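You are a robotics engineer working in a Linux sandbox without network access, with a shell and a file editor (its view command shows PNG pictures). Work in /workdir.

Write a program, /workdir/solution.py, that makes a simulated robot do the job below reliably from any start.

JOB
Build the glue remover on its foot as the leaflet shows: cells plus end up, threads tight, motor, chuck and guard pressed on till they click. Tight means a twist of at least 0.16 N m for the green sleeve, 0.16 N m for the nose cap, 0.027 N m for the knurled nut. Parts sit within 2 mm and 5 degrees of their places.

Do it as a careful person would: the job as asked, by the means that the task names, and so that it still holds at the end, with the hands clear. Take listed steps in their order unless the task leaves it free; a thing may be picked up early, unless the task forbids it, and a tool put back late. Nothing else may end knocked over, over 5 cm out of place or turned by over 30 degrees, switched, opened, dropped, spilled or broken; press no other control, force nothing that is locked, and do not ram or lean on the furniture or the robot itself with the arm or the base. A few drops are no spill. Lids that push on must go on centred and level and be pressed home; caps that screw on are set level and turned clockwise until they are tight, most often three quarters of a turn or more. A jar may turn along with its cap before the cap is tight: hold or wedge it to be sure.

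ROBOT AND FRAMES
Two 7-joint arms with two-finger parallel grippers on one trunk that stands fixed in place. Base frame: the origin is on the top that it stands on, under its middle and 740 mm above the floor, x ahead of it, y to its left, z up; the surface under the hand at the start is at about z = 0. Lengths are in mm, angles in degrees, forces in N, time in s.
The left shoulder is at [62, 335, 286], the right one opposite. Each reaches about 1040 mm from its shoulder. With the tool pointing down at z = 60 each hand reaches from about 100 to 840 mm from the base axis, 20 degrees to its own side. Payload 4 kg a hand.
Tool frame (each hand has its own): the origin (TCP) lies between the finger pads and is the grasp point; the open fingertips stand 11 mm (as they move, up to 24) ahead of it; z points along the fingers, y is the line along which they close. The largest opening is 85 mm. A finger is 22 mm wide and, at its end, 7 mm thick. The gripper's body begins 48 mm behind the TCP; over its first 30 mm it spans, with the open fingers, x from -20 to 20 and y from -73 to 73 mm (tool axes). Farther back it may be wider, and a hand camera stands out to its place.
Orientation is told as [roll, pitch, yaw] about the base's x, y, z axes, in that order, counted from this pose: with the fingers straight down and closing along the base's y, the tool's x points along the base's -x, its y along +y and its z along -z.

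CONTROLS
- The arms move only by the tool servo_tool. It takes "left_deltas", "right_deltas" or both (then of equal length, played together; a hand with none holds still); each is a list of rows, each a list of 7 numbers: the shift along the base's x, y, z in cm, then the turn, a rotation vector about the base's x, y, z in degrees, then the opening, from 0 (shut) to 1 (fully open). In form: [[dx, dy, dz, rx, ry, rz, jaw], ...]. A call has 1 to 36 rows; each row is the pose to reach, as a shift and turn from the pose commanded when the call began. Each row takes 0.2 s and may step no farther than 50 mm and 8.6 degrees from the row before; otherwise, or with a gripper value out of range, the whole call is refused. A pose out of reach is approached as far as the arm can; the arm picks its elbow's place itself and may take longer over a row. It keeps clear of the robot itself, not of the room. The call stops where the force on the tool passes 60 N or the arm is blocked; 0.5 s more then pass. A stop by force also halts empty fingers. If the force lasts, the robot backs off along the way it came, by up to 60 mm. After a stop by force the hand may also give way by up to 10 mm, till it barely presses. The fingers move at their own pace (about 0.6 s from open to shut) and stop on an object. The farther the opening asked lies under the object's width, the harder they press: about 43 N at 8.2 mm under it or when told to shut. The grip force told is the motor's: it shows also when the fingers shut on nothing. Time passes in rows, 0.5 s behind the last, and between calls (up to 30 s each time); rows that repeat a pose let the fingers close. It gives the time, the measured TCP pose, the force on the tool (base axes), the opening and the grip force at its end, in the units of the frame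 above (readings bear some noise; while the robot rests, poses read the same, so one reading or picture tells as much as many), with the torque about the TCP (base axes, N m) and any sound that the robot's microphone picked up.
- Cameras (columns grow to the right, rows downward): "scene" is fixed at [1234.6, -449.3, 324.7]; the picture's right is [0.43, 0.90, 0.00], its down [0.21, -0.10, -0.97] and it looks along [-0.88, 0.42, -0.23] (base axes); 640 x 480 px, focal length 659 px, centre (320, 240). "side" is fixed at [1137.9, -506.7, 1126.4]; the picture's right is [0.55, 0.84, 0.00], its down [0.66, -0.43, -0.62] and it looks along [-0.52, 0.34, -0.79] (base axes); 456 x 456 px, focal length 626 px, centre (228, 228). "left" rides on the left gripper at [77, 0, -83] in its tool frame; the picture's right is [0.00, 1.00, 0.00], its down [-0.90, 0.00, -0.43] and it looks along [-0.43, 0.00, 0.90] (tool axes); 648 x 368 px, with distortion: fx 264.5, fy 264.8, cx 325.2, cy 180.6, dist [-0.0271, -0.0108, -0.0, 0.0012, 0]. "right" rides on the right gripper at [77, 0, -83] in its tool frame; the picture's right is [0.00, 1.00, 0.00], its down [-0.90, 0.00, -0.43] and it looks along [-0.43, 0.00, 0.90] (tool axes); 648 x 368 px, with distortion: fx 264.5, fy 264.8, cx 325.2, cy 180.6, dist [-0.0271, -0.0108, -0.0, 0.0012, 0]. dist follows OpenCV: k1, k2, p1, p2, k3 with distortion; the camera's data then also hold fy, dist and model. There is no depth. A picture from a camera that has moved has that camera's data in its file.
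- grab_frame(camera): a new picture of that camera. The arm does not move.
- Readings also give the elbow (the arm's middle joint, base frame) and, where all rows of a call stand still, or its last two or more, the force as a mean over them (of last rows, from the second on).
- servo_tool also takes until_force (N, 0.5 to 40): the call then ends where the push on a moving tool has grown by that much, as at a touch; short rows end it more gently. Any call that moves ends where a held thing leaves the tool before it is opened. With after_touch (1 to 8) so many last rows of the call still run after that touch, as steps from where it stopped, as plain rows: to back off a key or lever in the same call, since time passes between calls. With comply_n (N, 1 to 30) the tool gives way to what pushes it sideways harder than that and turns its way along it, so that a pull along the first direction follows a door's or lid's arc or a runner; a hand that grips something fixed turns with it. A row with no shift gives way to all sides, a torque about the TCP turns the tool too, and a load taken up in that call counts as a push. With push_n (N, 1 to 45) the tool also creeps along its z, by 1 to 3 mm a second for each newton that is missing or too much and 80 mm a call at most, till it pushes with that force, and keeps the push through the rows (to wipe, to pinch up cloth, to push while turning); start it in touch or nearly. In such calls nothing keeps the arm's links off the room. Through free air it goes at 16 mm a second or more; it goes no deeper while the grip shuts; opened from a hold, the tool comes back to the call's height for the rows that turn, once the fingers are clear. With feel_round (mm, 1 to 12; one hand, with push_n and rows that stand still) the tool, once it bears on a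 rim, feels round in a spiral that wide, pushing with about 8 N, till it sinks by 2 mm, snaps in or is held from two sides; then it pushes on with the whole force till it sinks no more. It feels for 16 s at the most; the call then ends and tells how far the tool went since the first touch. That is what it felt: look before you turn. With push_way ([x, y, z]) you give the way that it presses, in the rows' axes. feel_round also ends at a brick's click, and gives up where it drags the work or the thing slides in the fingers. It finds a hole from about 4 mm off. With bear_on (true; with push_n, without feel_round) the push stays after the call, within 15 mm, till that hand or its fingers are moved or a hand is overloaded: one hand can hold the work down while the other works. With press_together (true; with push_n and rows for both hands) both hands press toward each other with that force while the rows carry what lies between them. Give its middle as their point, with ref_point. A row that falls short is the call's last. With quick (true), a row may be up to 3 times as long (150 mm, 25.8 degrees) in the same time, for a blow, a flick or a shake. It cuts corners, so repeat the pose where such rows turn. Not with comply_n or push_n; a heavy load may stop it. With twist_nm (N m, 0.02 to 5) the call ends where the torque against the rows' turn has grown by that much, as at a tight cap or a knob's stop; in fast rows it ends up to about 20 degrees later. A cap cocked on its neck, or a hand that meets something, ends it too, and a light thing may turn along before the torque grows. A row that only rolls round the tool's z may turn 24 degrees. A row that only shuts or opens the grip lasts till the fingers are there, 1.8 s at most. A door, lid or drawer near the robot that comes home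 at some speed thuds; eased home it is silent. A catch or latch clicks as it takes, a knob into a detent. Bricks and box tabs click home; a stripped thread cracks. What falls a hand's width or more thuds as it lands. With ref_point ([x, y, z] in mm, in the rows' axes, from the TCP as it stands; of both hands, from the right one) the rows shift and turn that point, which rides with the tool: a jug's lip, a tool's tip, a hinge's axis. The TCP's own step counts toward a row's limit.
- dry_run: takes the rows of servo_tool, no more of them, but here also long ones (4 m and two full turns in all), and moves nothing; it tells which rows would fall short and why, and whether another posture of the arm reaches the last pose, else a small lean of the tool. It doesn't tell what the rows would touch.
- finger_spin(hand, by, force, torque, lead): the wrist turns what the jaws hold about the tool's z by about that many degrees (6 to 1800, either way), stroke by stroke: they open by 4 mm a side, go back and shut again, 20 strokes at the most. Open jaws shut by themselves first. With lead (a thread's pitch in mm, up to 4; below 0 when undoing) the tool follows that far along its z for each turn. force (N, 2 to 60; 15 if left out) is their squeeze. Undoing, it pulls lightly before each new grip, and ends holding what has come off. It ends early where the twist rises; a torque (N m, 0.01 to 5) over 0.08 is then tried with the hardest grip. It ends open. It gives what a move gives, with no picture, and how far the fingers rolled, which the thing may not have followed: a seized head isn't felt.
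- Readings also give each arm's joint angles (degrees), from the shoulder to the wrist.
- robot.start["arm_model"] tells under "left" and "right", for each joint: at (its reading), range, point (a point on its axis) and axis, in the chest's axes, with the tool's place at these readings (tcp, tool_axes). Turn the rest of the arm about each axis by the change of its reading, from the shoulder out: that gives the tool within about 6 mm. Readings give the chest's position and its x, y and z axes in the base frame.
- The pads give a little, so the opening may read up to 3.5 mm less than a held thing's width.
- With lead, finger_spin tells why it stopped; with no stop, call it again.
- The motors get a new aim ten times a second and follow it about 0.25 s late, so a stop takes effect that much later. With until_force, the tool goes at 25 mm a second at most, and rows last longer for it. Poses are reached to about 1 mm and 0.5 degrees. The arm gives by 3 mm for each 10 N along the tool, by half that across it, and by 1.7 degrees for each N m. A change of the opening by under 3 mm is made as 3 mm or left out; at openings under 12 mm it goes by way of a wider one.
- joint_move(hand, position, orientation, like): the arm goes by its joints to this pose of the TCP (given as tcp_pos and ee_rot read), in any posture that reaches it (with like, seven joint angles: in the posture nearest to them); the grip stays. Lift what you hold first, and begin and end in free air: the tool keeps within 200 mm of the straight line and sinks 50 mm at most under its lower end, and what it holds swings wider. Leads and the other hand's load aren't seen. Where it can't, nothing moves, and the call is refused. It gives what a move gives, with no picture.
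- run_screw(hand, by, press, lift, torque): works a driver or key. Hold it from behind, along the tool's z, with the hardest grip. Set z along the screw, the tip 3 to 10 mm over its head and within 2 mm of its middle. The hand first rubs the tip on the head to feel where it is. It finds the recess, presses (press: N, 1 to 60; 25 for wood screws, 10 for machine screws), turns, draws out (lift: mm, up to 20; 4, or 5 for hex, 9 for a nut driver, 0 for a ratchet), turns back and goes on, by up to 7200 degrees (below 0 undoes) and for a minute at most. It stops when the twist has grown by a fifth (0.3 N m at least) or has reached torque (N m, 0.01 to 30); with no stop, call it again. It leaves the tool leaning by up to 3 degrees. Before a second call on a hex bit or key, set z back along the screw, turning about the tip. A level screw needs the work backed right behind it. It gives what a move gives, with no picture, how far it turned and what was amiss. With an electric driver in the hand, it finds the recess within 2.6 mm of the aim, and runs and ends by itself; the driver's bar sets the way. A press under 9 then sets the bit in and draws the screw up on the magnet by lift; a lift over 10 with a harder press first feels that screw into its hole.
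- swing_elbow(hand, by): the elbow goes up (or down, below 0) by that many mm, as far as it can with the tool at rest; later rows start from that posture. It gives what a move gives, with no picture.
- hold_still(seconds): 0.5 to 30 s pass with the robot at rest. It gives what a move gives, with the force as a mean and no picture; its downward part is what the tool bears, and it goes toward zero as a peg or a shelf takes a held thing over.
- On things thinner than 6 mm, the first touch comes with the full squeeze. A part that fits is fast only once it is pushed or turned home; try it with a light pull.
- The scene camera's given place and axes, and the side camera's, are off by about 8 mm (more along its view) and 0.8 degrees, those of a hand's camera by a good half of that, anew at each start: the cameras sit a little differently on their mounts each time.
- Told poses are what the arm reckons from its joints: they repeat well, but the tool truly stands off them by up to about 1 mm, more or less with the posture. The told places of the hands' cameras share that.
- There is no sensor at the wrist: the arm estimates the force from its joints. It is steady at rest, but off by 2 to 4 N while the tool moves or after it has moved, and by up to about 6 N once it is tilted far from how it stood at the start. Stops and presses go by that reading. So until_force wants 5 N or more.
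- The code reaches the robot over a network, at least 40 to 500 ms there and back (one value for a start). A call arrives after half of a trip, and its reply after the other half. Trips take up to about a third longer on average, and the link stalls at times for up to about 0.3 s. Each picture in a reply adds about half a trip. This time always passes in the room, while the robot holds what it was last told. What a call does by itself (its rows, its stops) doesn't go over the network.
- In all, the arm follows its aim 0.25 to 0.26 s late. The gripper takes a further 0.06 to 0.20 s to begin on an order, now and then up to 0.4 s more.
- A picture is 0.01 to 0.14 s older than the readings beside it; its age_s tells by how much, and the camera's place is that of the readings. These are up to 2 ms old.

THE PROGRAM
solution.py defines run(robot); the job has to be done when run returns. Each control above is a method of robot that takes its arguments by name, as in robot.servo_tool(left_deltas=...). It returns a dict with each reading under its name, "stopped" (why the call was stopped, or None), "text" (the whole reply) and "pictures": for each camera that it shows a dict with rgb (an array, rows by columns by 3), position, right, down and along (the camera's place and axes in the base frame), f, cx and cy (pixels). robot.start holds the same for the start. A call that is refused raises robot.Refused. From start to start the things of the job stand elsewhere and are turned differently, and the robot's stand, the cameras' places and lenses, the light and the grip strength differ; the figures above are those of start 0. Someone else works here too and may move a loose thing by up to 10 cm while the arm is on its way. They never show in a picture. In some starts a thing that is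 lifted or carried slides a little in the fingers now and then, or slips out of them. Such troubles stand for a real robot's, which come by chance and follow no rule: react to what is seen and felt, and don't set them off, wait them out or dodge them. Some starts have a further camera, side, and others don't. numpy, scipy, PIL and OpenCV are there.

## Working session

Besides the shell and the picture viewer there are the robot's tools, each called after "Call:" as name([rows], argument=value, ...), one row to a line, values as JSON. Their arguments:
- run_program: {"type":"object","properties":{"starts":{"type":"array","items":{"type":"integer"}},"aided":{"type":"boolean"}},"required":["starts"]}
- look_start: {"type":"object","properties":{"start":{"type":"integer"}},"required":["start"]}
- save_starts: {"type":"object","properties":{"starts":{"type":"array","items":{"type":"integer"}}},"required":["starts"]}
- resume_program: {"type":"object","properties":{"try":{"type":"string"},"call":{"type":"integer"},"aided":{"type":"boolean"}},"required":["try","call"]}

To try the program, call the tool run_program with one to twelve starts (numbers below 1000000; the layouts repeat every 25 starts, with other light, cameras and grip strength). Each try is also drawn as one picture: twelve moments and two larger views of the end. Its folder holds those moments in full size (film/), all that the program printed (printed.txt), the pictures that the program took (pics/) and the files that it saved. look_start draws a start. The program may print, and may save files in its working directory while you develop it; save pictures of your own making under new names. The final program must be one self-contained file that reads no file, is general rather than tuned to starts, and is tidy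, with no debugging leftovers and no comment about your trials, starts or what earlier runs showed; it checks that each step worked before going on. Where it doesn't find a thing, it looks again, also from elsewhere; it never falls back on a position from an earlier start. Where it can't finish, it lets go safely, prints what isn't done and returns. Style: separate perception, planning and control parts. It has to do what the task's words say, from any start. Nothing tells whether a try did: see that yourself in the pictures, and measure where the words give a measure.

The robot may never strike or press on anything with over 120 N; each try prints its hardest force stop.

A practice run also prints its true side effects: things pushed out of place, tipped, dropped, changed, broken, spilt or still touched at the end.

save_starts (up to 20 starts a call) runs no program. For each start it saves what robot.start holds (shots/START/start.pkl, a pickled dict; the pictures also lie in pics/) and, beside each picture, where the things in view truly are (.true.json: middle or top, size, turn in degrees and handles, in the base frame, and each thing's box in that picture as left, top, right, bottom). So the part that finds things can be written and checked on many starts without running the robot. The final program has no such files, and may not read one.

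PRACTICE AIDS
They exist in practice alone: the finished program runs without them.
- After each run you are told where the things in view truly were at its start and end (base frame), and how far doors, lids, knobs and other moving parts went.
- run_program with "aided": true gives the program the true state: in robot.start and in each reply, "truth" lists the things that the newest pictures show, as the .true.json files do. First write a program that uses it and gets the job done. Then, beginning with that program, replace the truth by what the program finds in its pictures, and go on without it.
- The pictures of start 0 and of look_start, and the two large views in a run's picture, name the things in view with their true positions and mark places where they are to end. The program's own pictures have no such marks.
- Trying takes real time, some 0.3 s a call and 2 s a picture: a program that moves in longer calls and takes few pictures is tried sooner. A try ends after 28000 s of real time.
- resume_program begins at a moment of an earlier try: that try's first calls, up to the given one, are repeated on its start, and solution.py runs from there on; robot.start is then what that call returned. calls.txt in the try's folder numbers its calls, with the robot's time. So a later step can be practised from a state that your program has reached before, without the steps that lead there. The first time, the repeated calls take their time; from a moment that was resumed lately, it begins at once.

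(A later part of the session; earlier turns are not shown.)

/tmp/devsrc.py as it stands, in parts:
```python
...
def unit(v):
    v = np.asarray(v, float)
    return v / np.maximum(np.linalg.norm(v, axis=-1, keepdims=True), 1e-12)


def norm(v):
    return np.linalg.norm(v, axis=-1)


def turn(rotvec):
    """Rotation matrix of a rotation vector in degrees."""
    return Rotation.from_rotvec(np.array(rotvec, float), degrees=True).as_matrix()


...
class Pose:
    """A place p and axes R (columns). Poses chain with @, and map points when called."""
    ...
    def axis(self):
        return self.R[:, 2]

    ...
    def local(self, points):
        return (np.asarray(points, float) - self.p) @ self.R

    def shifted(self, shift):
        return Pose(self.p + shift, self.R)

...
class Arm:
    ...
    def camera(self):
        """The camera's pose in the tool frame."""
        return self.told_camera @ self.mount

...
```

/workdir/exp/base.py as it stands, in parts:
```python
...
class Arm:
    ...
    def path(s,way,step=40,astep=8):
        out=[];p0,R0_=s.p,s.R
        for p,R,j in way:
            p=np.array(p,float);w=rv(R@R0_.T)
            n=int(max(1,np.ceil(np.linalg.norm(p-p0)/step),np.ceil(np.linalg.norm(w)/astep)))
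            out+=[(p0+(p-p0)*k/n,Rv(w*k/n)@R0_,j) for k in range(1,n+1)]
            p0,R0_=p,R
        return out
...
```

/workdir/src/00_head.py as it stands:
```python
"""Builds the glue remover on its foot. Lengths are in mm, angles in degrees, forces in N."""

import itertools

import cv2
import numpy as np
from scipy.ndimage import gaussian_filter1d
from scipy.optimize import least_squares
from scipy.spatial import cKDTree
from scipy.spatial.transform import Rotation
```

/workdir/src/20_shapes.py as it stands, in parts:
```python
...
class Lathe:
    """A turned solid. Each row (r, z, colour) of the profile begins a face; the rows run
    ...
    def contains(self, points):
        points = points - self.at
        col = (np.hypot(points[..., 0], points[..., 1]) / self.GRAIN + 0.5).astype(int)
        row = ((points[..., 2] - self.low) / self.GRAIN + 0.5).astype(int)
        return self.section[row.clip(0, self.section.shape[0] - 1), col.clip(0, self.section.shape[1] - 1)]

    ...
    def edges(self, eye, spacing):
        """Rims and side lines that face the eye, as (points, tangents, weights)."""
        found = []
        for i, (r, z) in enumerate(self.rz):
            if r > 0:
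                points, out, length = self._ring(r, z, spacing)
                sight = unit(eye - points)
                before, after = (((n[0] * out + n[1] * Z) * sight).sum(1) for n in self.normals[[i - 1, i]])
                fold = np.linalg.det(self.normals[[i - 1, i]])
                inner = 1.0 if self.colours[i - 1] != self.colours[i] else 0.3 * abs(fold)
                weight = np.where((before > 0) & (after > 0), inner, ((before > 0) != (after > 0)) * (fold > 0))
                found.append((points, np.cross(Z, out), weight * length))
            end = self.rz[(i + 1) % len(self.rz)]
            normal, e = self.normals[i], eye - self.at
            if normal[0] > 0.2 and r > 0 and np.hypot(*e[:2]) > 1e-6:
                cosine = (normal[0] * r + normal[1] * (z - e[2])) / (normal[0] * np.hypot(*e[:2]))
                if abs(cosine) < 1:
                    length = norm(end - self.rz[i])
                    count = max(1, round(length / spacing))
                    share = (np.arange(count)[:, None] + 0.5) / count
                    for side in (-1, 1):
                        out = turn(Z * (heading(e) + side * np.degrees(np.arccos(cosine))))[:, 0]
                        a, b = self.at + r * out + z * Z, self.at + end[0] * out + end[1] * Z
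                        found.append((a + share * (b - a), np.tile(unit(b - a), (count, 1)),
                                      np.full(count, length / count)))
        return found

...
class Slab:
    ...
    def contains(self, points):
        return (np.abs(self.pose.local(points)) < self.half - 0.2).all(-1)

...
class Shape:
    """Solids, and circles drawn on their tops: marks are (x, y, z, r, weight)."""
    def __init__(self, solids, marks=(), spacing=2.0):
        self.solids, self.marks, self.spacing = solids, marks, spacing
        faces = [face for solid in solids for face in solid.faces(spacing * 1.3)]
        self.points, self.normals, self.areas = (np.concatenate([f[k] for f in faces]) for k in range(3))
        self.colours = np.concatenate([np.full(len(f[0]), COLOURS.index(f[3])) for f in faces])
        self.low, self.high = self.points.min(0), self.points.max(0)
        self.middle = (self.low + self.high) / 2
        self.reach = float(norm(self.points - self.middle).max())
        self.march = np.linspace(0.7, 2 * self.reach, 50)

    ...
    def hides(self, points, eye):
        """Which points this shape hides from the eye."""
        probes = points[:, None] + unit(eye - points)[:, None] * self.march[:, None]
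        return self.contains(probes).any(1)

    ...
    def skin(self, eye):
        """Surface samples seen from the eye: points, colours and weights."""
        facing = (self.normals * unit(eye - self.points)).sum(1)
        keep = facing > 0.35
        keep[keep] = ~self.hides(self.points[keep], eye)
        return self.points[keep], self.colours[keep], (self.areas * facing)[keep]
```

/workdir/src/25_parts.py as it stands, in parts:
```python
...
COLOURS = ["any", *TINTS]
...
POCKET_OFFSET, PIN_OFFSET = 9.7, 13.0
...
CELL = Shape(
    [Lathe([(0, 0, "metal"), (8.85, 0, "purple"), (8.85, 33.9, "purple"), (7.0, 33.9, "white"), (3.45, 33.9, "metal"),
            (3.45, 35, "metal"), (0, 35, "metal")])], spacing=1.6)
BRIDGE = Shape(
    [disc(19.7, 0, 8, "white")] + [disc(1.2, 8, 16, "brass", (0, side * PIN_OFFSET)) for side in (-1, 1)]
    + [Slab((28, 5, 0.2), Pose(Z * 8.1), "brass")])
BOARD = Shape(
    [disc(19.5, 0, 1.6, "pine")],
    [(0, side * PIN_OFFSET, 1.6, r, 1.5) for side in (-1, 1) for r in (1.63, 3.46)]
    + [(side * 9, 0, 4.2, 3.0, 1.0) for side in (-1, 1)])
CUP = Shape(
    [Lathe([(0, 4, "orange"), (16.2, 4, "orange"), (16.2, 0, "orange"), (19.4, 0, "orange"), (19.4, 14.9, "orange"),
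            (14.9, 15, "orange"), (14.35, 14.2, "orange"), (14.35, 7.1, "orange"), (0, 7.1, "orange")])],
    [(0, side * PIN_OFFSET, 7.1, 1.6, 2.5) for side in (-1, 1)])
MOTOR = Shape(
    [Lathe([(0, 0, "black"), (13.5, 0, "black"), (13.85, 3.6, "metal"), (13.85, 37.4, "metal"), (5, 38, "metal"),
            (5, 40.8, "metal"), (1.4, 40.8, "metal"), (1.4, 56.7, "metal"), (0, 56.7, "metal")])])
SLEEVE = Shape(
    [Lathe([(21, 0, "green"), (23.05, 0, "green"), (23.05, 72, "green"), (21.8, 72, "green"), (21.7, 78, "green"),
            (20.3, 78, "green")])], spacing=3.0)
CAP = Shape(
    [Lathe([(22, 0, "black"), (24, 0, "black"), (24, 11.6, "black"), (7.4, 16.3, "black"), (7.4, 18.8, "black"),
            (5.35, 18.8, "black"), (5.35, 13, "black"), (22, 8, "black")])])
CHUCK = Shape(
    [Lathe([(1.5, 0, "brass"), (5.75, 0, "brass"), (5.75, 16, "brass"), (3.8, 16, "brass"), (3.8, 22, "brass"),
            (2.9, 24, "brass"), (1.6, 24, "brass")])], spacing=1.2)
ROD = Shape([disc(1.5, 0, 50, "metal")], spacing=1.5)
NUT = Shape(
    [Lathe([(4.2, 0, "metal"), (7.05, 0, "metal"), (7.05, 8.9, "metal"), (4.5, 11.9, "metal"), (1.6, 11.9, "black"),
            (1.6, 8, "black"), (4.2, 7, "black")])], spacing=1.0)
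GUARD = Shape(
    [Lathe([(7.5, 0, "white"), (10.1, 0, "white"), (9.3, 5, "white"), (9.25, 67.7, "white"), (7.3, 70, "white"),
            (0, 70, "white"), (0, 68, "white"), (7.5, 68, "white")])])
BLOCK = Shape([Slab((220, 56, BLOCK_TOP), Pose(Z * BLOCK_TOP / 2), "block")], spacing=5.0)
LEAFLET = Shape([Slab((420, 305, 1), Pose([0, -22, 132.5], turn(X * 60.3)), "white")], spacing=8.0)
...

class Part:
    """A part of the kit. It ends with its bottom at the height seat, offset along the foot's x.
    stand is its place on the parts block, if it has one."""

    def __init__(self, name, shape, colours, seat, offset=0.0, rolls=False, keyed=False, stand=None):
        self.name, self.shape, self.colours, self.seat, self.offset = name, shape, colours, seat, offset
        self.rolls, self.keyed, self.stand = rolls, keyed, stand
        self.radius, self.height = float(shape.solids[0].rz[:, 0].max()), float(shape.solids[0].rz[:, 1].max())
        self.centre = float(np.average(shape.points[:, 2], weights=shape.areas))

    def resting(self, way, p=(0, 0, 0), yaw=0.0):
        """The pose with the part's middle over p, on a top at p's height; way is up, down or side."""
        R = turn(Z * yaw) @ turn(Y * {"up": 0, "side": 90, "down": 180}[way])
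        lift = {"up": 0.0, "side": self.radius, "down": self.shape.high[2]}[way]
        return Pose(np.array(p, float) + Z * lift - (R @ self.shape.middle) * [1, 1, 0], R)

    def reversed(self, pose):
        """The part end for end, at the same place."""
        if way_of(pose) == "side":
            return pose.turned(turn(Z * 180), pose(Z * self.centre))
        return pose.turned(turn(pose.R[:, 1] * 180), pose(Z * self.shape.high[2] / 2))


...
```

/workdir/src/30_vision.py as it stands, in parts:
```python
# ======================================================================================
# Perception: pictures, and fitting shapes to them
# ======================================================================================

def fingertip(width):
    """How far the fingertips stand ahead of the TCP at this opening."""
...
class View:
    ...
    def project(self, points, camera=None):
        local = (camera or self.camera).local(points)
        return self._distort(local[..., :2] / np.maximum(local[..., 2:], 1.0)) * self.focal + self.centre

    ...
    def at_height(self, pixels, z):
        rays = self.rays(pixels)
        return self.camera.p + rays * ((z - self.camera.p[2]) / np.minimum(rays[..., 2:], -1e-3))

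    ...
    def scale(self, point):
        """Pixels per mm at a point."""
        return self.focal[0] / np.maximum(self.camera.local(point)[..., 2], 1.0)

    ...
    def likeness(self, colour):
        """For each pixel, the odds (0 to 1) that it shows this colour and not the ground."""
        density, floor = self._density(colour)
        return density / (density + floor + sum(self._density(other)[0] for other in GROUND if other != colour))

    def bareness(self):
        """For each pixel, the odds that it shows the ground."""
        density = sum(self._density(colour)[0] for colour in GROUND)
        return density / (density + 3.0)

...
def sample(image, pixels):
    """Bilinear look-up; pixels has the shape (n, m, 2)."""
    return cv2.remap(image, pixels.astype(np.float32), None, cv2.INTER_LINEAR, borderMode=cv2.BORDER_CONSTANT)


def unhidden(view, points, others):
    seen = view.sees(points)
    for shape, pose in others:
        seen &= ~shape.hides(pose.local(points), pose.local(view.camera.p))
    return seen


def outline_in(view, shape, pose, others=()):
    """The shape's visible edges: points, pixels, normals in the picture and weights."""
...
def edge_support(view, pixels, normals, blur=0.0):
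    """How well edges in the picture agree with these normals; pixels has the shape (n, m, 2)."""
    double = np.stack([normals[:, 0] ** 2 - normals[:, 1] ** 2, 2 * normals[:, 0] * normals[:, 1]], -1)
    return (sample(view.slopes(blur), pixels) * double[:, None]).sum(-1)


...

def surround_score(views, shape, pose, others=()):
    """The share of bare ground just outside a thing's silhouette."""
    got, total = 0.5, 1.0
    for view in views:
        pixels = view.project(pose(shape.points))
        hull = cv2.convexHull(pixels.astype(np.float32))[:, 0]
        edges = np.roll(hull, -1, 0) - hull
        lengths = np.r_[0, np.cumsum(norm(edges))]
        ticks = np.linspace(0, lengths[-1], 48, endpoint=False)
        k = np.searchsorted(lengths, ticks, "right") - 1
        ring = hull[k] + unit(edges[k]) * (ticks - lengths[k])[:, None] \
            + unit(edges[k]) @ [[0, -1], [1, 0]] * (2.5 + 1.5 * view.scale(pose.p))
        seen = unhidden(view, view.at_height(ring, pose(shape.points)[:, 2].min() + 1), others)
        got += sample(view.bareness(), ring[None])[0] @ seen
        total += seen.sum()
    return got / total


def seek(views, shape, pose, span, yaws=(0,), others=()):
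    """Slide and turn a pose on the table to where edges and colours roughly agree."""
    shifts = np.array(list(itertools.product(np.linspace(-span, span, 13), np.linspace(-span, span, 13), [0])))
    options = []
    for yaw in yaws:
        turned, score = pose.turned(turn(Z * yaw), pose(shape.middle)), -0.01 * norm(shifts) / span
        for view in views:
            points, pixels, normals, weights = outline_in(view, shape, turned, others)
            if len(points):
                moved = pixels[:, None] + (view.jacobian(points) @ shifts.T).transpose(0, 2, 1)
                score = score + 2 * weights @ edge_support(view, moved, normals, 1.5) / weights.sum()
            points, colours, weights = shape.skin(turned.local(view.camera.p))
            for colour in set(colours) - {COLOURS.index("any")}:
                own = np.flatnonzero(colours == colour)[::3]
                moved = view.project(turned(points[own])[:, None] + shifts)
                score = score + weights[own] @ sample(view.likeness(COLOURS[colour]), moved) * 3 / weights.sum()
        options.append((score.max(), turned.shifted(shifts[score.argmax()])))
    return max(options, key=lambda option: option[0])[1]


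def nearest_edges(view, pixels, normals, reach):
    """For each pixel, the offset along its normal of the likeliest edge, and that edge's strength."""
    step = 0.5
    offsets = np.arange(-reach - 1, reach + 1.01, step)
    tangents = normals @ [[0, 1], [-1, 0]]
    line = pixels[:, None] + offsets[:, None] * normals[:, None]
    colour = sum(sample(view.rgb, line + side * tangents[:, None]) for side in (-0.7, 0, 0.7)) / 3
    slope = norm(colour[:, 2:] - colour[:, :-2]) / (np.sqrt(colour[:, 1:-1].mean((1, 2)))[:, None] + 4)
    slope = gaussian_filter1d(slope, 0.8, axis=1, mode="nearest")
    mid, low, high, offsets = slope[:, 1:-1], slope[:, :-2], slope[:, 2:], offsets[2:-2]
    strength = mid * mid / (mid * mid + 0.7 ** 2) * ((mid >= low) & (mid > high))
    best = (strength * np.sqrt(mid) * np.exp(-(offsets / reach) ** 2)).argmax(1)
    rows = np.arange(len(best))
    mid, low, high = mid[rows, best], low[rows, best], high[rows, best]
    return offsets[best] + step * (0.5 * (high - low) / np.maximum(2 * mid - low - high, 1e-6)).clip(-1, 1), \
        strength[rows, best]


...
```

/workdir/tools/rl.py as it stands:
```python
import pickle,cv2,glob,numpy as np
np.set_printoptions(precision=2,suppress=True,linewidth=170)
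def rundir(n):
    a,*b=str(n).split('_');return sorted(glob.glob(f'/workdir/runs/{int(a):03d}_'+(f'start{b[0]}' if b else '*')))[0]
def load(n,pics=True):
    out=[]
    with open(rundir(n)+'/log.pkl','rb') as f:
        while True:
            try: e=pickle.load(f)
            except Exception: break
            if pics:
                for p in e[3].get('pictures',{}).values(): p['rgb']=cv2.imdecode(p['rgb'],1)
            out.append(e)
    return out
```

```bash
cd /workdir; python3 - <<'E'
import sys;sys.path.insert(0,'tools')
from rl import *
seen=set()
for r in (15,20,21,23,25,28):
    for k,name,kw,o,dt in load(r,False):
        if name in('servo_tool','finger_spin'):
            key=(name,tuple(sorted(x for x in kw if 'deltas' not in x)),tuple(sorted(x for x in o if not x.startswith(('left_','right_','chest')))),str(o['stopped'])[:30])
            if key not in seen:
                seen.add(key);print(r,k,name,{a:b for a,b in kw.items() if 'deltas' not in a},{a:(b if a!='text' else ' | '.join(l for l in b.split('\n') if not l.startswith(('left_','right_','chest','truth','clock')))[:420]) for a,b in o.items() if not a.startswith(('left_','right_','chest','truth','pictures','clock'))})
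E
```

```text
15 1 servo_tool {'push_n': 10, 'feel_round': 2, 'push_way': [0, 0, -1]} {'stopped': None, 'text': "right joints allow a turn about the tool's z of: [180.0, -260.0] | the right tool went since the first touch: [0.6, 1.3, -2.5]", "right joints allow a turn about the tool's z of": [180.0, -260.0], 'the right tool went since the first touch': [0.6, 1.3, -2.5]}
15 3 servo_tool {} {'stopped': None, 'text': "right joints allow a turn about the tool's z of: [180.0, -260.0]", "right joints allow a turn about the tool's z of": [180.0, -260.0]}
15 16 servo_tool {'until_force': 8} {'stopped': None, 'text': "right joints allow a turn about the tool's z of: [60.0, -360.0]", "right joints allow a turn about the tool's z of": [60.0, -360.0]}
15 28 servo_tool {'until_force': 5} {'stopped': "stopped in row 7 (right hand): the force on the tool changed by as much as was asked; the commanded pose now lies on the row's line, as far along as the tool got", 'text': "right joints allow a turn about the tool's z of: [350.0, -90.0] | stopped in row 7 (right hand): the force on the tool changed by as much as was asked; the commanded pose now lies on the row's line, as far along as the tool got", "right joints allow a turn about the tool's z of": [350.0, -90.0], 'stopped in row 7 (right hand)': "the force on the tool changed by as much as was asked; the commanded pose now lies on the row's line, as far along as the tool got"}
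15 52 servo_tool {'until_force': 5} {'stopped': "stopped in row 13 (right hand): the force on the tool changed by as much as was asked; the commanded pose now lies on the row's line, as far along as the tool got", 'text': "right joints allow a turn about the tool's z of: [360.0, -90.0] | stopped in row 13 (right hand): the force on the tool changed by as much as was asked; the commanded pose now lies on the row's line, as far along as the tool got", "right joints allow a turn about the tool's z of": [360.0, -90.0], 'stopped in row 13 (right hand)': "the force on the tool changed by as much as was asked; the commanded pose now lies on the row's line, as far along as the tool got"}
15 54 servo_tool {'push_n': 10} {'stopped': None, 'text': "right joints allow a turn about the tool's z of: [360.0, -90.0]", "right joints allow a turn about the tool's z of": [360.0, -90.0]}
15 57 servo_tool {'push_n': 28} {'stopped': None, 'text': "right joints allow a turn about the tool's z of: [360.0, -90.0] | heard: snap", "right joints allow a turn about the tool's z of": [360.0, -90.0], 'heard': 'snap'}
20 1 finger_spin {'hand': 'right', 'by': 180, 'force': 20, 'torque': 0.25, 'lead': 2} {'stopped': None, 'text': 'fingers rolled: 180.0 | strokes: 2', 'fingers rolled': 180.0, 'strokes': 2}
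20 16 finger_spin {'hand': 'right', 'by': 180, 'force': 20, 'torque': 0.25, 'lead': 2} {'stopped': 'the twist at the wrist rose to the torque asked for', 'text': 'fingers rolled: 143.0 | strokes: 4 | stopped: the twist at the wrist rose to the torque asked for', 'fingers rolled': 143.0, 'strokes': 4}
21 22 servo_tool {'until_force': 5} {'stopped': "stopped in row 16 (right hand): the force on the tool changed by as much as was asked; the commanded pose now lies on the row's line, as far along as the tool got", 'text': "right joints allow a turn about the tool's z of: [310.0, -150.0] | stopped in row 16 (right hand): the force on the tool changed by as much as was asked; the commanded pose now lies on the row's line, as far along as the tool got", "right joints allow a turn about the tool's z of": [310.0, -150.0], 'stopped in row 16 (right hand)': "the force on the tool changed by as much as was asked; the commanded pose now lies on the row's line, as far along as the tool got"}
23 15 servo_tool {'until_force': 5} {'stopped': "stopped in row 5 (right hand): the force on the tool changed by as much as was asked; the commanded pose now lies on the row's line, as far along as the tool got", 'text': "right joints allow a turn about the tool's z of: [120.0, -340.0] | stopped in row 5 (right hand): the force on the tool changed by as much as was asked; the commanded pose now lies on the row's line, as far along as the tool got", "right joints allow a turn about the tool's z of": [120.0, -340.0], 'stopped in row 5 (right hand)': "the force on the tool changed by as much as was asked; the commanded pose now lies on the row's line, as far along as the tool got"}
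23 36 servo_tool {'until_force': 5} {'stopped': "stopped in row 4 (right hand): the force on the tool changed by as much as was asked; the commanded pose now lies on the row's line, as far along as the tool got", 'text': "right joints allow a turn about the tool's z of: [160.0, -290.0] | stopped in row 4 (right hand): the force on the tool changed by as much as was asked; the commanded pose now lies on the row's line, as far along as the tool got", "right joints allow a turn about the tool's z of": [160.0, -290.0], 'stopped in row 4 (right hand)': "the force on the tool changed by as much as was asked; the commanded pose now lies on the row's line, as far along as the tool got"}
23 59 servo_tool {'until_force': 5} {'stopped': "stopped in row 6 (right hand): the force on the tool changed by as much as was asked; the commanded pose now lies on the row's line, as far along as the tool got", 'text': "right joints allow a turn about the tool's z of: [310.0, -150.0] | stopped in row 6 (right hand): the force on the tool changed by as much as was asked; the commanded pose now lies on the row's line, as far along as the tool got", "right joints allow a turn about the tool's z of": [310.0, -150.0], 'stopped in row 6 (right hand)': "the force on the tool changed by as much as was asked; the commanded pose now lies on the row's line, as far along as the tool got"}
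23 61 servo_tool {'push_n': 9, 'feel_round': 2} {'stopped': 'stopped in row 3 (right hand): it sank and bears again, or is held from two sides; the commanded pose is now the measured one', 'text': "right joints allow a turn about the tool's z of: [310.0, -150.0] | the right tool went since the first touch: [0.6, 2.4, -7.6] | stopped in row 3 (right hand): it sank and bears again, or is held from two sides; the commanded pose is now the measured one", "right joints allow a turn about the tool's z of": [310.0, -150.0], 'the right tool went since the first touch': [0.6, 2.4, -7.6], 'stopped in row 3 (right hand)': 'it sank and bears again, or is held from two sides; the commanded pose is now the measured one'}
28 7 servo_tool {'until_force': 5} {'stopped': "stopped in row 8 (right hand): the force on the tool changed by as much as was asked; the commanded pose now lies on the row's line, as far along as the tool got", 'text': "right joints allow a turn about the tool's z of: [310.0, -150.0] | stopped in row 8 (right hand): the force on the tool changed by as much as was asked; the commanded pose now lies on the row's line, as far along as the tool got", "right joints allow a turn about the tool's z of": [310.0, -150.0], 'stopped in row 8 (right hand)': "the force on the tool changed by as much as was asked; the commanded pose now lies on the row's line, as far along as the tool got"}
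28 14 servo_tool {} {'stopped': None, 'text': "right joints allow a turn about the tool's z of: [310.0, -150.0] | heard: snap", "right joints allow a turn about the tool's z of": [310.0, -150.0], 'heard': 'snap'}
```

```bash
cd /workdir; for f in e8 e9 e10 e11 e14; do echo "## $f"; cut -c1-330 exp/$f.py; done; for r in 020 021 025; do grep -E '^spin' runs/${r}_start0/printed.txt | cut -c1-250 | tail -7; done
```

```text
## e8
def run(robot):
    robot,A,L=setup(robot);A.opening=0;show(A,'start')
    feel(A,10,2,push_way=[0,0,-1]);A.look();A.grip(48);A.move(A.aim.shifted(Z*30))
    cup=inspect(A,CUP,upright([399.2,-35.6,58.6],0),'motor cup',[1,1,1,3,3,3])
    p=standup(A,L,MOTOR,lie(MOTOR,[423.3,-105.4,14],-158),'silver motor',24,27.7,[480,-220],op=38)
    held=toppick(A,L,MOTOR,p,30,8,27.7)
    over(A,L,held,[*cup.p[:2],77])
    A.move(A.aim.shifted(-Z*20),step=1,until_force=5);show(A,'down');print('bottom',A.pose@held);A.look()
    for f in(10,16,22,28):
        A.play([A.aim]*8,push_n=f);show(A,'push %d'%f);print('bottom',A.pose@held);pt(A,'silver motor',robot)
        if A.said('click'): break
    A.look();A.grip(40);A.move(A.aim.shifted(Z*40));inspect(A,MOTOR,upright([*cup.p[:2],66]),'silver motor',[1,1,1,3,3,.01])
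    robot.grab_frame(camera='scene')
## e9
def run(robot):
    robot,A,L=setup(robot);A.opening=0
    A.move(A.aim.shifted([100,0,100]))
    underside(A,L,grasp(-20,10,0,6,38.6).inv() if grasp(-20,10,0,6,38.6).inv().p[0]>0 else grasp(20,10,0,6,38.6).inv())
## e10
def run(robot):
    robot,A,L=setup(robot);A.opening=0;held=Pose([-.5,0,85.8],TOOL_DOWN);show(A,'start');print(A.q)
    for k in range(8):
        spin(A,by=180,force=20,torque=.25,lead=2);A.look();A.play([A.aim]);pt(A,'green sleeve',robot)
        if A.said('crack'): break
    robot.grab_frame(camera='scene')
## e11
def run(robot):
    robot,A,L=setup(robot);A.move(A.aim.shifted(Z*70))
    held=toppick(A,L,CAP,upright([316.3,133.7,.2]),7,5,48,tower=95)
    over(A,L,held,[399.5,-35.2,128],-60,tower=95)
    A.move(A.aim.shifted(-Z*40),step=2,until_force=5);show(A,'down');print('bottom',A.pose@held);A.look()
    A.play([A.aim]*10,push_n=6);show(A,'push');print('bottom',A.pose@held);A.look();A.play([A.aim]);pt(A,'nose cap',robot)
    for k in range(8):
        spin(A,by=360,force=20,torque=.25,lead=1.5);A.look();A.play([A.aim]);pt(A,'nose cap',robot);pt(A,'green sleeve',robot)
        if A.said('twist'): break
    for t in(.35,.5,.7,1.,1.4):
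        spin(A,by=90,force=20,torque=t,lead=1.5);A.look();A.play([A.aim]);pt(A,'nose cap',robot);pt(A,'green sleeve',robot)
## e14
def run(robot):
    robot,A,L=setup(robot);A.opening=0
    def rep():
        A.look();A.play([A.aim]);[pt(A,n,robot) for n in('knurled nut','brass chuck')]
    for k in range(8):
        spin(A,by=180,force=10,torque=.05,lead=.75);rep()
        if 'twist at' in A.reply['text'] or 'twist at' in robot.last_spin: break
    for t in(.05,.08,.12,.2,.3):
        spin(A,by=90,force=15,torque=t,lead=.75);rep()
spin {'by': 180, 'force': 20, 'torque': 0.25, 'lead': 2} 20.4s yaw 120.1 [399.7 -35.  106.7] e [0. 0. 0.] F [ 1.1 -0.5  0.3] T [0.2  0.33 0.19] w 67.9 0.1 fingers rolled: 180.0 | strokes: 3
spin {'by': 180, 'force': 20, 'torque': 0.25, 'lead': 2} 19.3s yaw 120.0 [399.5 -35.6 106.1] e [0. 0. 0.] F [-0.9 -1.1  0.8] T [ 0.24 -0.23 -0.03] w 67.9 0.0 fingers rolled: 180.0 | strokes: 3
spin {'by': 180, 'force': 20, 'torque': 0.25, 'lead': 2} 20.4s yaw 120.1 [399.6 -35.1 105.5] e [0. 0. 0.] F [-0.2 -2.1  0.4] T [0.47 0.14 0.03] w 67.9 0.1 fingers rolled: 180.0 | strokes: 3
spin {'by': 180, 'force': 20, 'torque': 0.25, 'lead': 2} 20.4s yaw 120.3 [399.5 -34.9 105. ] e [0. 0. 0.] F [ 0.  -0.7  0.4] T [0.15 0.1  0.12] w 67.9 0.1 fingers rolled: 180.0 | strokes: 3
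spin {'by': 180, 'force': 20, 'torque': 0.25, 'lead': 2} 28.0s yaw 164.3 [399.9 -35.1 104.6] e [0. 0. 0.] F [-0.4  0.5  0.3] T [ 0.09 -0.1  -0.15] w 67.9 0.0 fingers rolled: 143.0 | strokes: 4 | stopped: the twist at the wrist rose to the torque aske
spin {'by': 180, 'force': 20, 'torque': 0.25, 'lead': 2} 12.1s yaw 161.3 [399.7 -35.  104.7] e [0. 0. 0.] F [-1.5 -0.9  0.7] T [ 0.16 -0.27 -0.14] w 67.9 0.0 fingers rolled: 2.0 | strokes: 2 | stopped: the twist at the wrist rose to the torque asked 
spin {'by': 180, 'force': 20, 'torque': 0.25, 'lead': 2} 11.8s yaw 159.2 [400.3 -35.5 104.5] e [0. 0. 0.] F [-0.1 -1.3 -1.9] T [0.33 0.02 0.06] w 68.6 0.0 fingers rolled: 1.0 | strokes: 2 | stopped: the twist at the wrist rose to the torque asked for
spin {'by': 360, 'force': 20, 'torque': 0.25, 'lead': 1.5} 11.9s yaw 99.2 [399.7 -35.  118.3] e [0. 0. 0.] F [ 1.  -1.9  0.3] T [0.25 0.17 0.  ] w 71.4 0.1 fingers rolled: 2.0 | strokes: 2 | stopped: the twist at the wrist rose to the torque asked fo
spin {'by': 360, 'force': 20, 'torque': 0.25, 'lead': 1.5} 11.9s yaw 95.1 [399.8 -35.4 118.3] e [0. 0. 0.] F [-0.1 -0.7 -0.8] T [0.23 0.08 0.04] w 71.4 0.0 fingers rolled: 2.0 | strokes: 2 | stopped: the twist at the wrist rose to the torque asked fo
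spin {'by': 90, 'force': 20, 'torque': 0.35, 'lead': 1.5} 11.9s yaw 89.2 [399.6 -34.9 118.6] e [0. 0. 0.] F [ 0.  -1.7  0.4] T [ 0.42 -0.03 -0.05] w 71.4 0.0 fingers rolled: 2.0 | strokes: 2 | stopped: the twist at the wrist rose to the torque asked 
spin {'by': 90, 'force': 20, 'torque': 0.5, 'lead': 1.5} 12.1s yaw 80.6 [399.9 -34.2 118.8] e [0. 0. 0.] F [ 0.9 -2.1 -1.6] T [0.52 0.13 0.19] w 71.8 0.0 fingers rolled: 1.0 | strokes: 2 | stopped: the twist at the wrist rose to the torque asked for
spin {'by': 90, 'force': 20, 'torque': 0.7, 'lead': 1.5} 12.1s yaw 72.1 [400. -34. 119.] e [0. 0. 0.] F [-0.4 -0.6  0.4] T [ 0.16 -0.11  0.02] w 70.6 0.0 fingers rolled: 2.0 | strokes: 2 | stopped: the twist at the wrist rose to the torque asked for
spin {'by': 90, 'force': 20, 'torque': 1.0, 'lead': 1.5} 12.6s yaw 49.7 [400.3 -33.7 119. ] e [0. 0. 0.] F [-0.5 -1.2 -1.9] T [0.31 0.02 0.01] w 71.4 0.1 fingers rolled: 15.0 | strokes: 2 | stopped: the twist at the wrist rose to the torque asked for
spin {'by': 90, 'force': 20, 'torque': 1.4, 'lead': 1.5} 16.5s yaw 21.4 [399.6 -35.1 119.3] e [0. 0. 0.] F [ 0.6 -1.5 -0.2] T [ 0.18  0.02 -0.02] w 71.4 0.0 fingers rolled: 90.0 | strokes: 2
spin {'by': 180, 'force': 10, 'torque': 0.05, 'lead': 0.75} 18.6s yaw 119.6 [399.1 -35.7 156.4] e [0. 0. 0.] F [-0.5 -2.7 -0.6] T [ 0.36  0.09 -0.2 ] w 21.8 0.0 fingers rolled: 180.0 | strokes: 3
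spin {'by': 180, 'force': 10, 'torque': 0.05, 'lead': 0.75} 13.6s yaw 141.0 [399.4 -35.9 156. ] e [0. 0. 0.] F [ 0.9 -0.1  0.1] T [0.08 0.11 0.11] w 22.6 0.1 fingers rolled: 28.0 | strokes: 2 | stopped: the twist at the wrist rose to the torque asked
spin {'by': 90, 'force': 15, 'torque': 0.05, 'lead': 0.75} 11.2s yaw 130.4 [399.5 -35.6 156. ] e [0. 0. 0.] F [ 0.3 -0.5 -0.3] T [ 0.23  0.   -0.06] w 21.4 0.0 fingers rolled: 2.0 | strokes: 2 | stopped: the twist at the wrist rose to the torque aske
spin {'by': 90, 'force': 15, 'torque': 0.08, 'lead': 0.75} 11.6s yaw 117.0 [399.5 -35.4 156.1] e [0. 0. 0.] F [ 1.  -1.5  0.3] T [ 0.48  0.33 -0.22] w 21.4 0.0 fingers rolled: 2.0 | strokes: 2 | stopped: the twist at the wrist rose to the torque aske
spin {'by': 90, 'force': 15, 'torque': 0.12, 'lead': 0.75} 11.9s yaw 96.8 [399.5 -35.9 156.1] e [0. 0. 0.] F [ 1.1 -0.7 -0.2] T [0.18 0.13 0.1 ] w 21.4 0.0 fingers rolled: 9.0 | strokes: 2 | stopped: the twist at the wrist rose to the torque asked fo
spin {'by': 90, 'force': 15, 'torque': 0.2, 'lead': 0.75} 17.9s yaw 30.2 [400.2 -35.8 156.2] e [0. 0. 0.] F [ 0.5 -0.1 -1. ] T [0.08 0.04 0.1 ] w 21.8 0.0 fingers rolled: 90.0 | strokes: 3
spin {'by': 90, 'force': 15, 'torque': 0.3, 'lead': 0.75} 20.5s yaw 60.3 [400.2 -36.  156.5] e [0. 0. 0.] F [ 0.6 -0.9 -0.7] T [ 0.25  0.16 -0.12] w 21.8 0.0 fingers rolled: 90.0 | strokes: 2
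```

```bash
cd /workdir; python3 - <<'E'
import sys;sys.path.insert(0,'tools')
from rl import *
for r in (20,25):
    for k,name,kw,o,dt in load(r,False):
        if name in('finger_spin',) and k<40: print(r,k,o['right_joint angles'],o['right_elbow'],o['right_ee_rot'][2])
E
```

```text
20 1 [60.2, 34.2, 29.5, 104.5, -23.7, 46.6, -78.3] [184.0, -125.1, 631.8] 120.4
20 4 [58.6, 34.1, 27.1, 103.8, -22.0, 46.6, -80.2] [189.9, -130.0, 632.0] 120.1
20 7 [56.2, 33.0, 22.8, 105.0, -18.5, 43.9, -83.5] [194.1, -141.0, 636.9] 120.0
20 10 [55.8, 33.0, 22.4, 105.0, -18.5, 43.8, -83.5] [194.8, -142.0, 637.0] 120.1
20 13 [56.1, 33.1, 22.9, 105.1, -19.0, 43.6, -82.8] [194.0, -141.0, 637.1] 120.3
20 16 [48.6, 32.3, 11.9, 104.6, -10.5, 42.5, -46.5] [213.9, -163.9, 641.1] 164.3
20 19 [49.0, 32.4, 12.6, 104.5, -11.0, 42.7, -49.0] [213.0, -162.9, 640.0] 161.3
20 22 [49.4, 32.5, 13.2, 104.4, -11.3, 42.9, -50.9] [211.9, -161.0, 639.9] 159.2
25 1 [59.8, 29.4, 27.8, 100.1, -16.3, 54.2, -85.6] [170.0, -152.1, 650.8] 120.0
25 4 [57.6, 29.0, 24.7, 100.0, -14.9, 53.9, -86.9] [175.9, -159.0, 652.1] 119.9
25 7 [57.4, 28.9, 24.2, 100.2, -14.3, 53.5, -87.3] [176.0, -160.1, 652.8] 120.0
25 10 [57.2, 29.1, 24.5, 100.0, -15.1, 54.0, -86.3] [177.1, -158.9, 652.1] 120.3
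25 13 [57.3, 29.1, 24.4, 100.1, -14.8, 53.8, -86.9] [177.1, -158.9, 652.1] 120.0
25 16 [57.0, 29.3, 24.2, 99.6, -14.8, 54.4, -87.2] [178.0, -159.1, 651.1] 119.6
25 19 [52.2, 28.8, 17.5, 99.3, -11.3, 53.9, -68.9] [189.9, -172.1, 653.8] 141.0
25 22 [53.7, 29.1, 19.9, 99.3, -12.9, 54.2, -78.1] [186.9, -167.1, 653.0] 130.4
25 25 [55.8, 29.3, 23.0, 99.5, -15.0, 54.4, -89.5] [181.8, -161.1, 651.8] 117.0
25 28 [59.0, 29.7, 28.0, 100.0, -18.0, 54.7, -106.8] [173.9, -151.9, 649.8] 96.8
25 31 [68.4, 32.6, 42.8, 100.5, -27.1, 57.4, -164.8] [151.1, -119.0, 638.1] 30.2
25 34 [63.3, 30.6, 34.2, 100.3, -21.5, 55.3, -140.0] [162.6, -139.0, 646.0] 60.3
```

```bash
cd /workdir; cp -r src /tmp/src_old; python3 - <<'E'
import re
s=open('src/25_parts.py').read()
a=s.index('GUARD = Shape(');b=s.index('BLOCK = Shape(')
s=s[:a]+'''GUARD = Shape(
    [Lathe([(7.3, 0, "white"), (10.7, 0, "white"), (10.2, 9.8, "white"), (10.2, 67.1, "white"), (8.5, 70.1, "white"),
            (0, 70.1, "white"), (0, 68, "black"), (7.3, 68, "black")])])
'''+s[b:]
a=s.index('\n\n\nclass Part:')
s=s[:a].rstrip('\n')+'''

# Heights of a part's bottom on its way home: it may first touch at entry, has found its way when it
# is under caught, can be let go at lodged, and ends at seat.
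Heights = namedtuple("Heights", "entry caught lodged seat")
# Fingertips this far apart press on the part at this height.
Click = namedtuple("Click", "height opening")
# The thread's pitch, the squeeze and the torque (N m) to turn it with, and the fingertips' height on the part.
Thread = namedtuple("Thread", "pitch squeeze torque tips")


class Part:
    """A part of the kit. The pads may hold it within band, a range of heights, but not within spared.
    It is centred on its host, or else stands offset along the foot's x. A keyed part has to be turned
    like its host, one that rolls may be found lying, and stand is its place on the parts block."""

    def __init__(self, name, shape, colours, band, heights, host=None, offset=0.0, fastening=None, spared=None,
                 rolls=False, keyed=False, stand=None):
        self.name, self.shape, self.colours, self.band, self.spared = name, shape, colours, band, spared
        self.heights, self.host, self.offset, self.fastening = Heights(*heights), host, offset, fastening
        self.rolls, self.keyed, self.stand = rolls, keyed, stand
        self.radius, self.height = float(shape.solids[0].rz[:, 0].max()), float(shape.solids[0].rz[:, 1].max())
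        self.centre = float(np.average(shape.points[:, 2], weights=shape.areas))

    def resting(self, way, p=(0, 0, 0), yaw=0.0):
        """The pose with the part's middle over p, on a top at p's height; way is up, down or side."""
        R = turn(Z * yaw) @ turn(Y * {"up": 0, "side": 90, "down": 180}[way])
        lift = {"up": 0.0, "side": self.radius, "down": self.shape.high[2]}[way]
        return Pose(np.array(p, float) + Z * lift - (R @ self.shape.middle) * [1, 1, 0], R)

    def reversed(self, pose):
        """The part end for end, at the same place."""
        if way_of(pose) == "side":
            return pose.turned(turn(Z * 180), pose(Z * self.centre))
        return pose.turned(turn(pose.R[:, 1] * 180), pose(Z * self.shape.high[2] / 2))


def way_of(pose):
    return "up" if pose.axis[2] > 0.7 else "down" if pose.axis[2] < -0.7 else "side"


# The parts in the order of the leaflet's steps.
PARTS = [
    Part("first cell", CELL, ("purple",), (13, 33), (30, 22, 18, 18), offset=-POCKET_OFFSET, rolls=True),
    Part("second cell", CELL, ("purple",), (13, 33), (42, 22, 18, 18), offset=POCKET_OFFSET, rolls=True),
    Part("contact bridge", BRIDGE, ("white",), (1, 8), (53, 50.5, 49, 49), keyed=True),
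    Part("round board", BOARD, ("pine", "metal"), (-2, 1.6), (65, 61.5, 60.5, 57), "contact bridge", keyed=True,
         stand=(-75, 0, 25)),
    Part("motor cup", CUP, ("orange",), (2, 15), (63, 59.8, 58.6, 58.6), "contact bridge", keyed=True),
    Part("motor", MOTOR, ("metal", "black"), (10, 37), (74, 70, 67, 66), "motor cup", fastening=Click(37.6, 14.0),
         rolls=True),
    Part("green sleeve", SLEEVE, ("green",), (4, 72), (76, 30, 27, 22), fastening=Thread(1.7, 20, 0.35, 64.0),
         spared=(54, 63), rolls=True),
    Part("nose cap", CAP, ("black",), (2, 11.5), (102, 99.8, 98.5, 94), fastening=Thread(1.5, 20, 0.35, 2.0)),
    Part("brass chuck", CHUCK, ("brass",), (1, 16), (124, 119, 115, 114), "motor", fastening=Click(24.0, 0.0),
         rolls=True),
    Part("steel rod", ROD, ("metal",), (17, 50), (139, 133, 124, 124), "brass chuck", rolls=True, stand=(85, 0, 3)),
    Part("knurled nut", NUT, ("metal",), (1, 9), (175, 133.5, 132, 130), "steel rod",
         fastening=Thread(0.7, 10, 0.05, 1.5), rolls=True),
    Part("rod guard", GUARD, ("white",), (11, 67), (175, 112.2, 111, 110), "knurled nut", fastening=Click(70.1, 0.0),
         rolls=True)]
NAMED = {part.name: part for part in PARTS}
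'''
s='''# ======================================================================================
# The things of the job: colours, sizes and how they fit together
# ======================================================================================

'''+s
open('src/25_parts.py','w').write(s)
s=open('src/00_head.py').read().replace('import itertools\n','import itertools\nfrom collections import namedtuple\n');open('src/00_head.py','w').write(s)

s=open('src/20_shapes.py').read()
s+='''

class Group:
    """Shapes at fixed poses, to be fitted as one."""

    def __init__(self, members):
        self.members, self.middle = members, members[-1][1](members[-1][0].middle)

    def outline(self, eye):
        found = []
        for member in self.members:
            shape, pose = member
            points, tangents, weights = shape.outline(pose.local(eye))
            points = pose(points)
            for other in self.members:
                if other is not member:
                    weights = weights * ~other[0].hides(other[1].local(points), other[1].local(eye))
            found.append((points[weights > 0], tangents[weights > 0] @ pose.R.T, weights[weights > 0]))
        return (np.concatenate([f[k] for f in found]) for k in range(3))
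'''
s=s.replace("self.march = np.linspace(0.7, 2 * self.reach, 50)","self.march = np.linspace(-1, 1, 50) * self.reach")
s=s.replace('''        probes = points[:, None] + unit(eye - points)[:, None] * self.march[:, None]
        return self.contains(probes).any(1)''','''        sight = unit(eye - points)
        nearest = ((self.middle - points) * sight).sum(1)
        passing = np.flatnonzero(norm(points + nearest[:, None] * sight - self.middle) < self.reach)
        first = np.maximum(nearest[passing] - self.reach, 0.7)[:, None]
        steps = first + self.march * np.maximum(nearest[passing, None] + self.reach - first, 0)
        hidden = np.zeros(len(points), bool)
        hidden[passing] = self.contains(points[passing, None] + sight[passing, None] * steps[..., None]).any(1)
        return hidden''')
s=s.replace("self.march = np.linspace(-1, 1, 50) * self.reach","self.march = np.linspace(0, 1, 50)")
open('src/20_shapes.py','w').write(s)

s=open('src/30_vision.py').read()
a=s.index('def surround_score');b=s.index('def nearest_edges')
s=s[:a]+'''def surround_score(views, shape, pose, others=()):
    """The share of bare ground just outside a thing's silhouette."""
    got, total = 4.0, 5.0
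    others = [thing for thing in others if thing[0] is not BLOCK]
    for view in views:
        pixels = view.project(pose(shape.points))
        hull = cv2.convexHull(pixels.astype(np.float32))[:, 0]
        edges = np.roll(hull, -1, 0) - hull
        lengths = np.r_[0, np.cumsum(norm(edges))]
        ticks = np.linspace(0, lengths[-1], 48, endpoint=False)
        k = np.searchsorted(lengths, ticks, "right") - 1
        ring = hull[k] + unit(edges[k]) * (ticks - lengths[k])[:, None] \\
            + unit(edges[k]) @ [[0, -1], [1, 0]] * (2.5 + 1.5 * view.scale(pose.p))
        seen = unhidden(view, view.at_height(ring, 1.0), others)
        got += sample(view.bareness(), ring[None])[0] @ seen
        total += seen.sum()
    return got / total


def seek(views, shape, pose, span, turns=(0,), others=(), axes=np.eye(3), steps=13):
    """Slide a pose along the first two axes, and turn it about the third, to where edges and colours agree."""
    ticks = np.linspace(-span, span, steps)
    shifts = np.array(list(itertools.product(ticks, ticks, [0]))) @ axes.T
    options = []
    for angle in turns:
        turned, score = pose.turned(turn(axes[:, 2] * angle), pose(shape.middle)), -0.01 * norm(shifts) / span
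        for view in views:
            points, pixels, normals, weights = outline_in(view, shape, turned, others)
            if len(points):
                moved = view.project(points[:, None] + shifts)
                score = score + 2 * weights @ edge_support(view, moved, normals, 1.5) / weights.sum()
            points, colours, weights = shape.skin(turned.local(view.camera.p))
            weights = weights * unhidden(view, turned(points), others)
            for colour in set(colours[weights > 0]) - {COLOURS.index("any")}:
                own = np.flatnonzero(colours == colour)[::3]
                moved = view.project(turned(points[own])[:, None] + shifts)
                score = score + weights[own] @ sample(view.likeness(COLOURS[colour]), moved) * 3 / weights.sum()
        options.append((score.max(), turned.shifted(shifts[score.argmax()])))
    return max(options, key=lambda option: option[0])[1]


'''+s[b:]
open('src/30_vision.py','w').write(s)
E
grep -n "march" src/20_shapes.py
```

```text
127:        self.march = np.linspace(0, 1, 50)
138:        steps = first + self.march * np.maximum(nearest[passing, None] + self.reach - first, 0)
```

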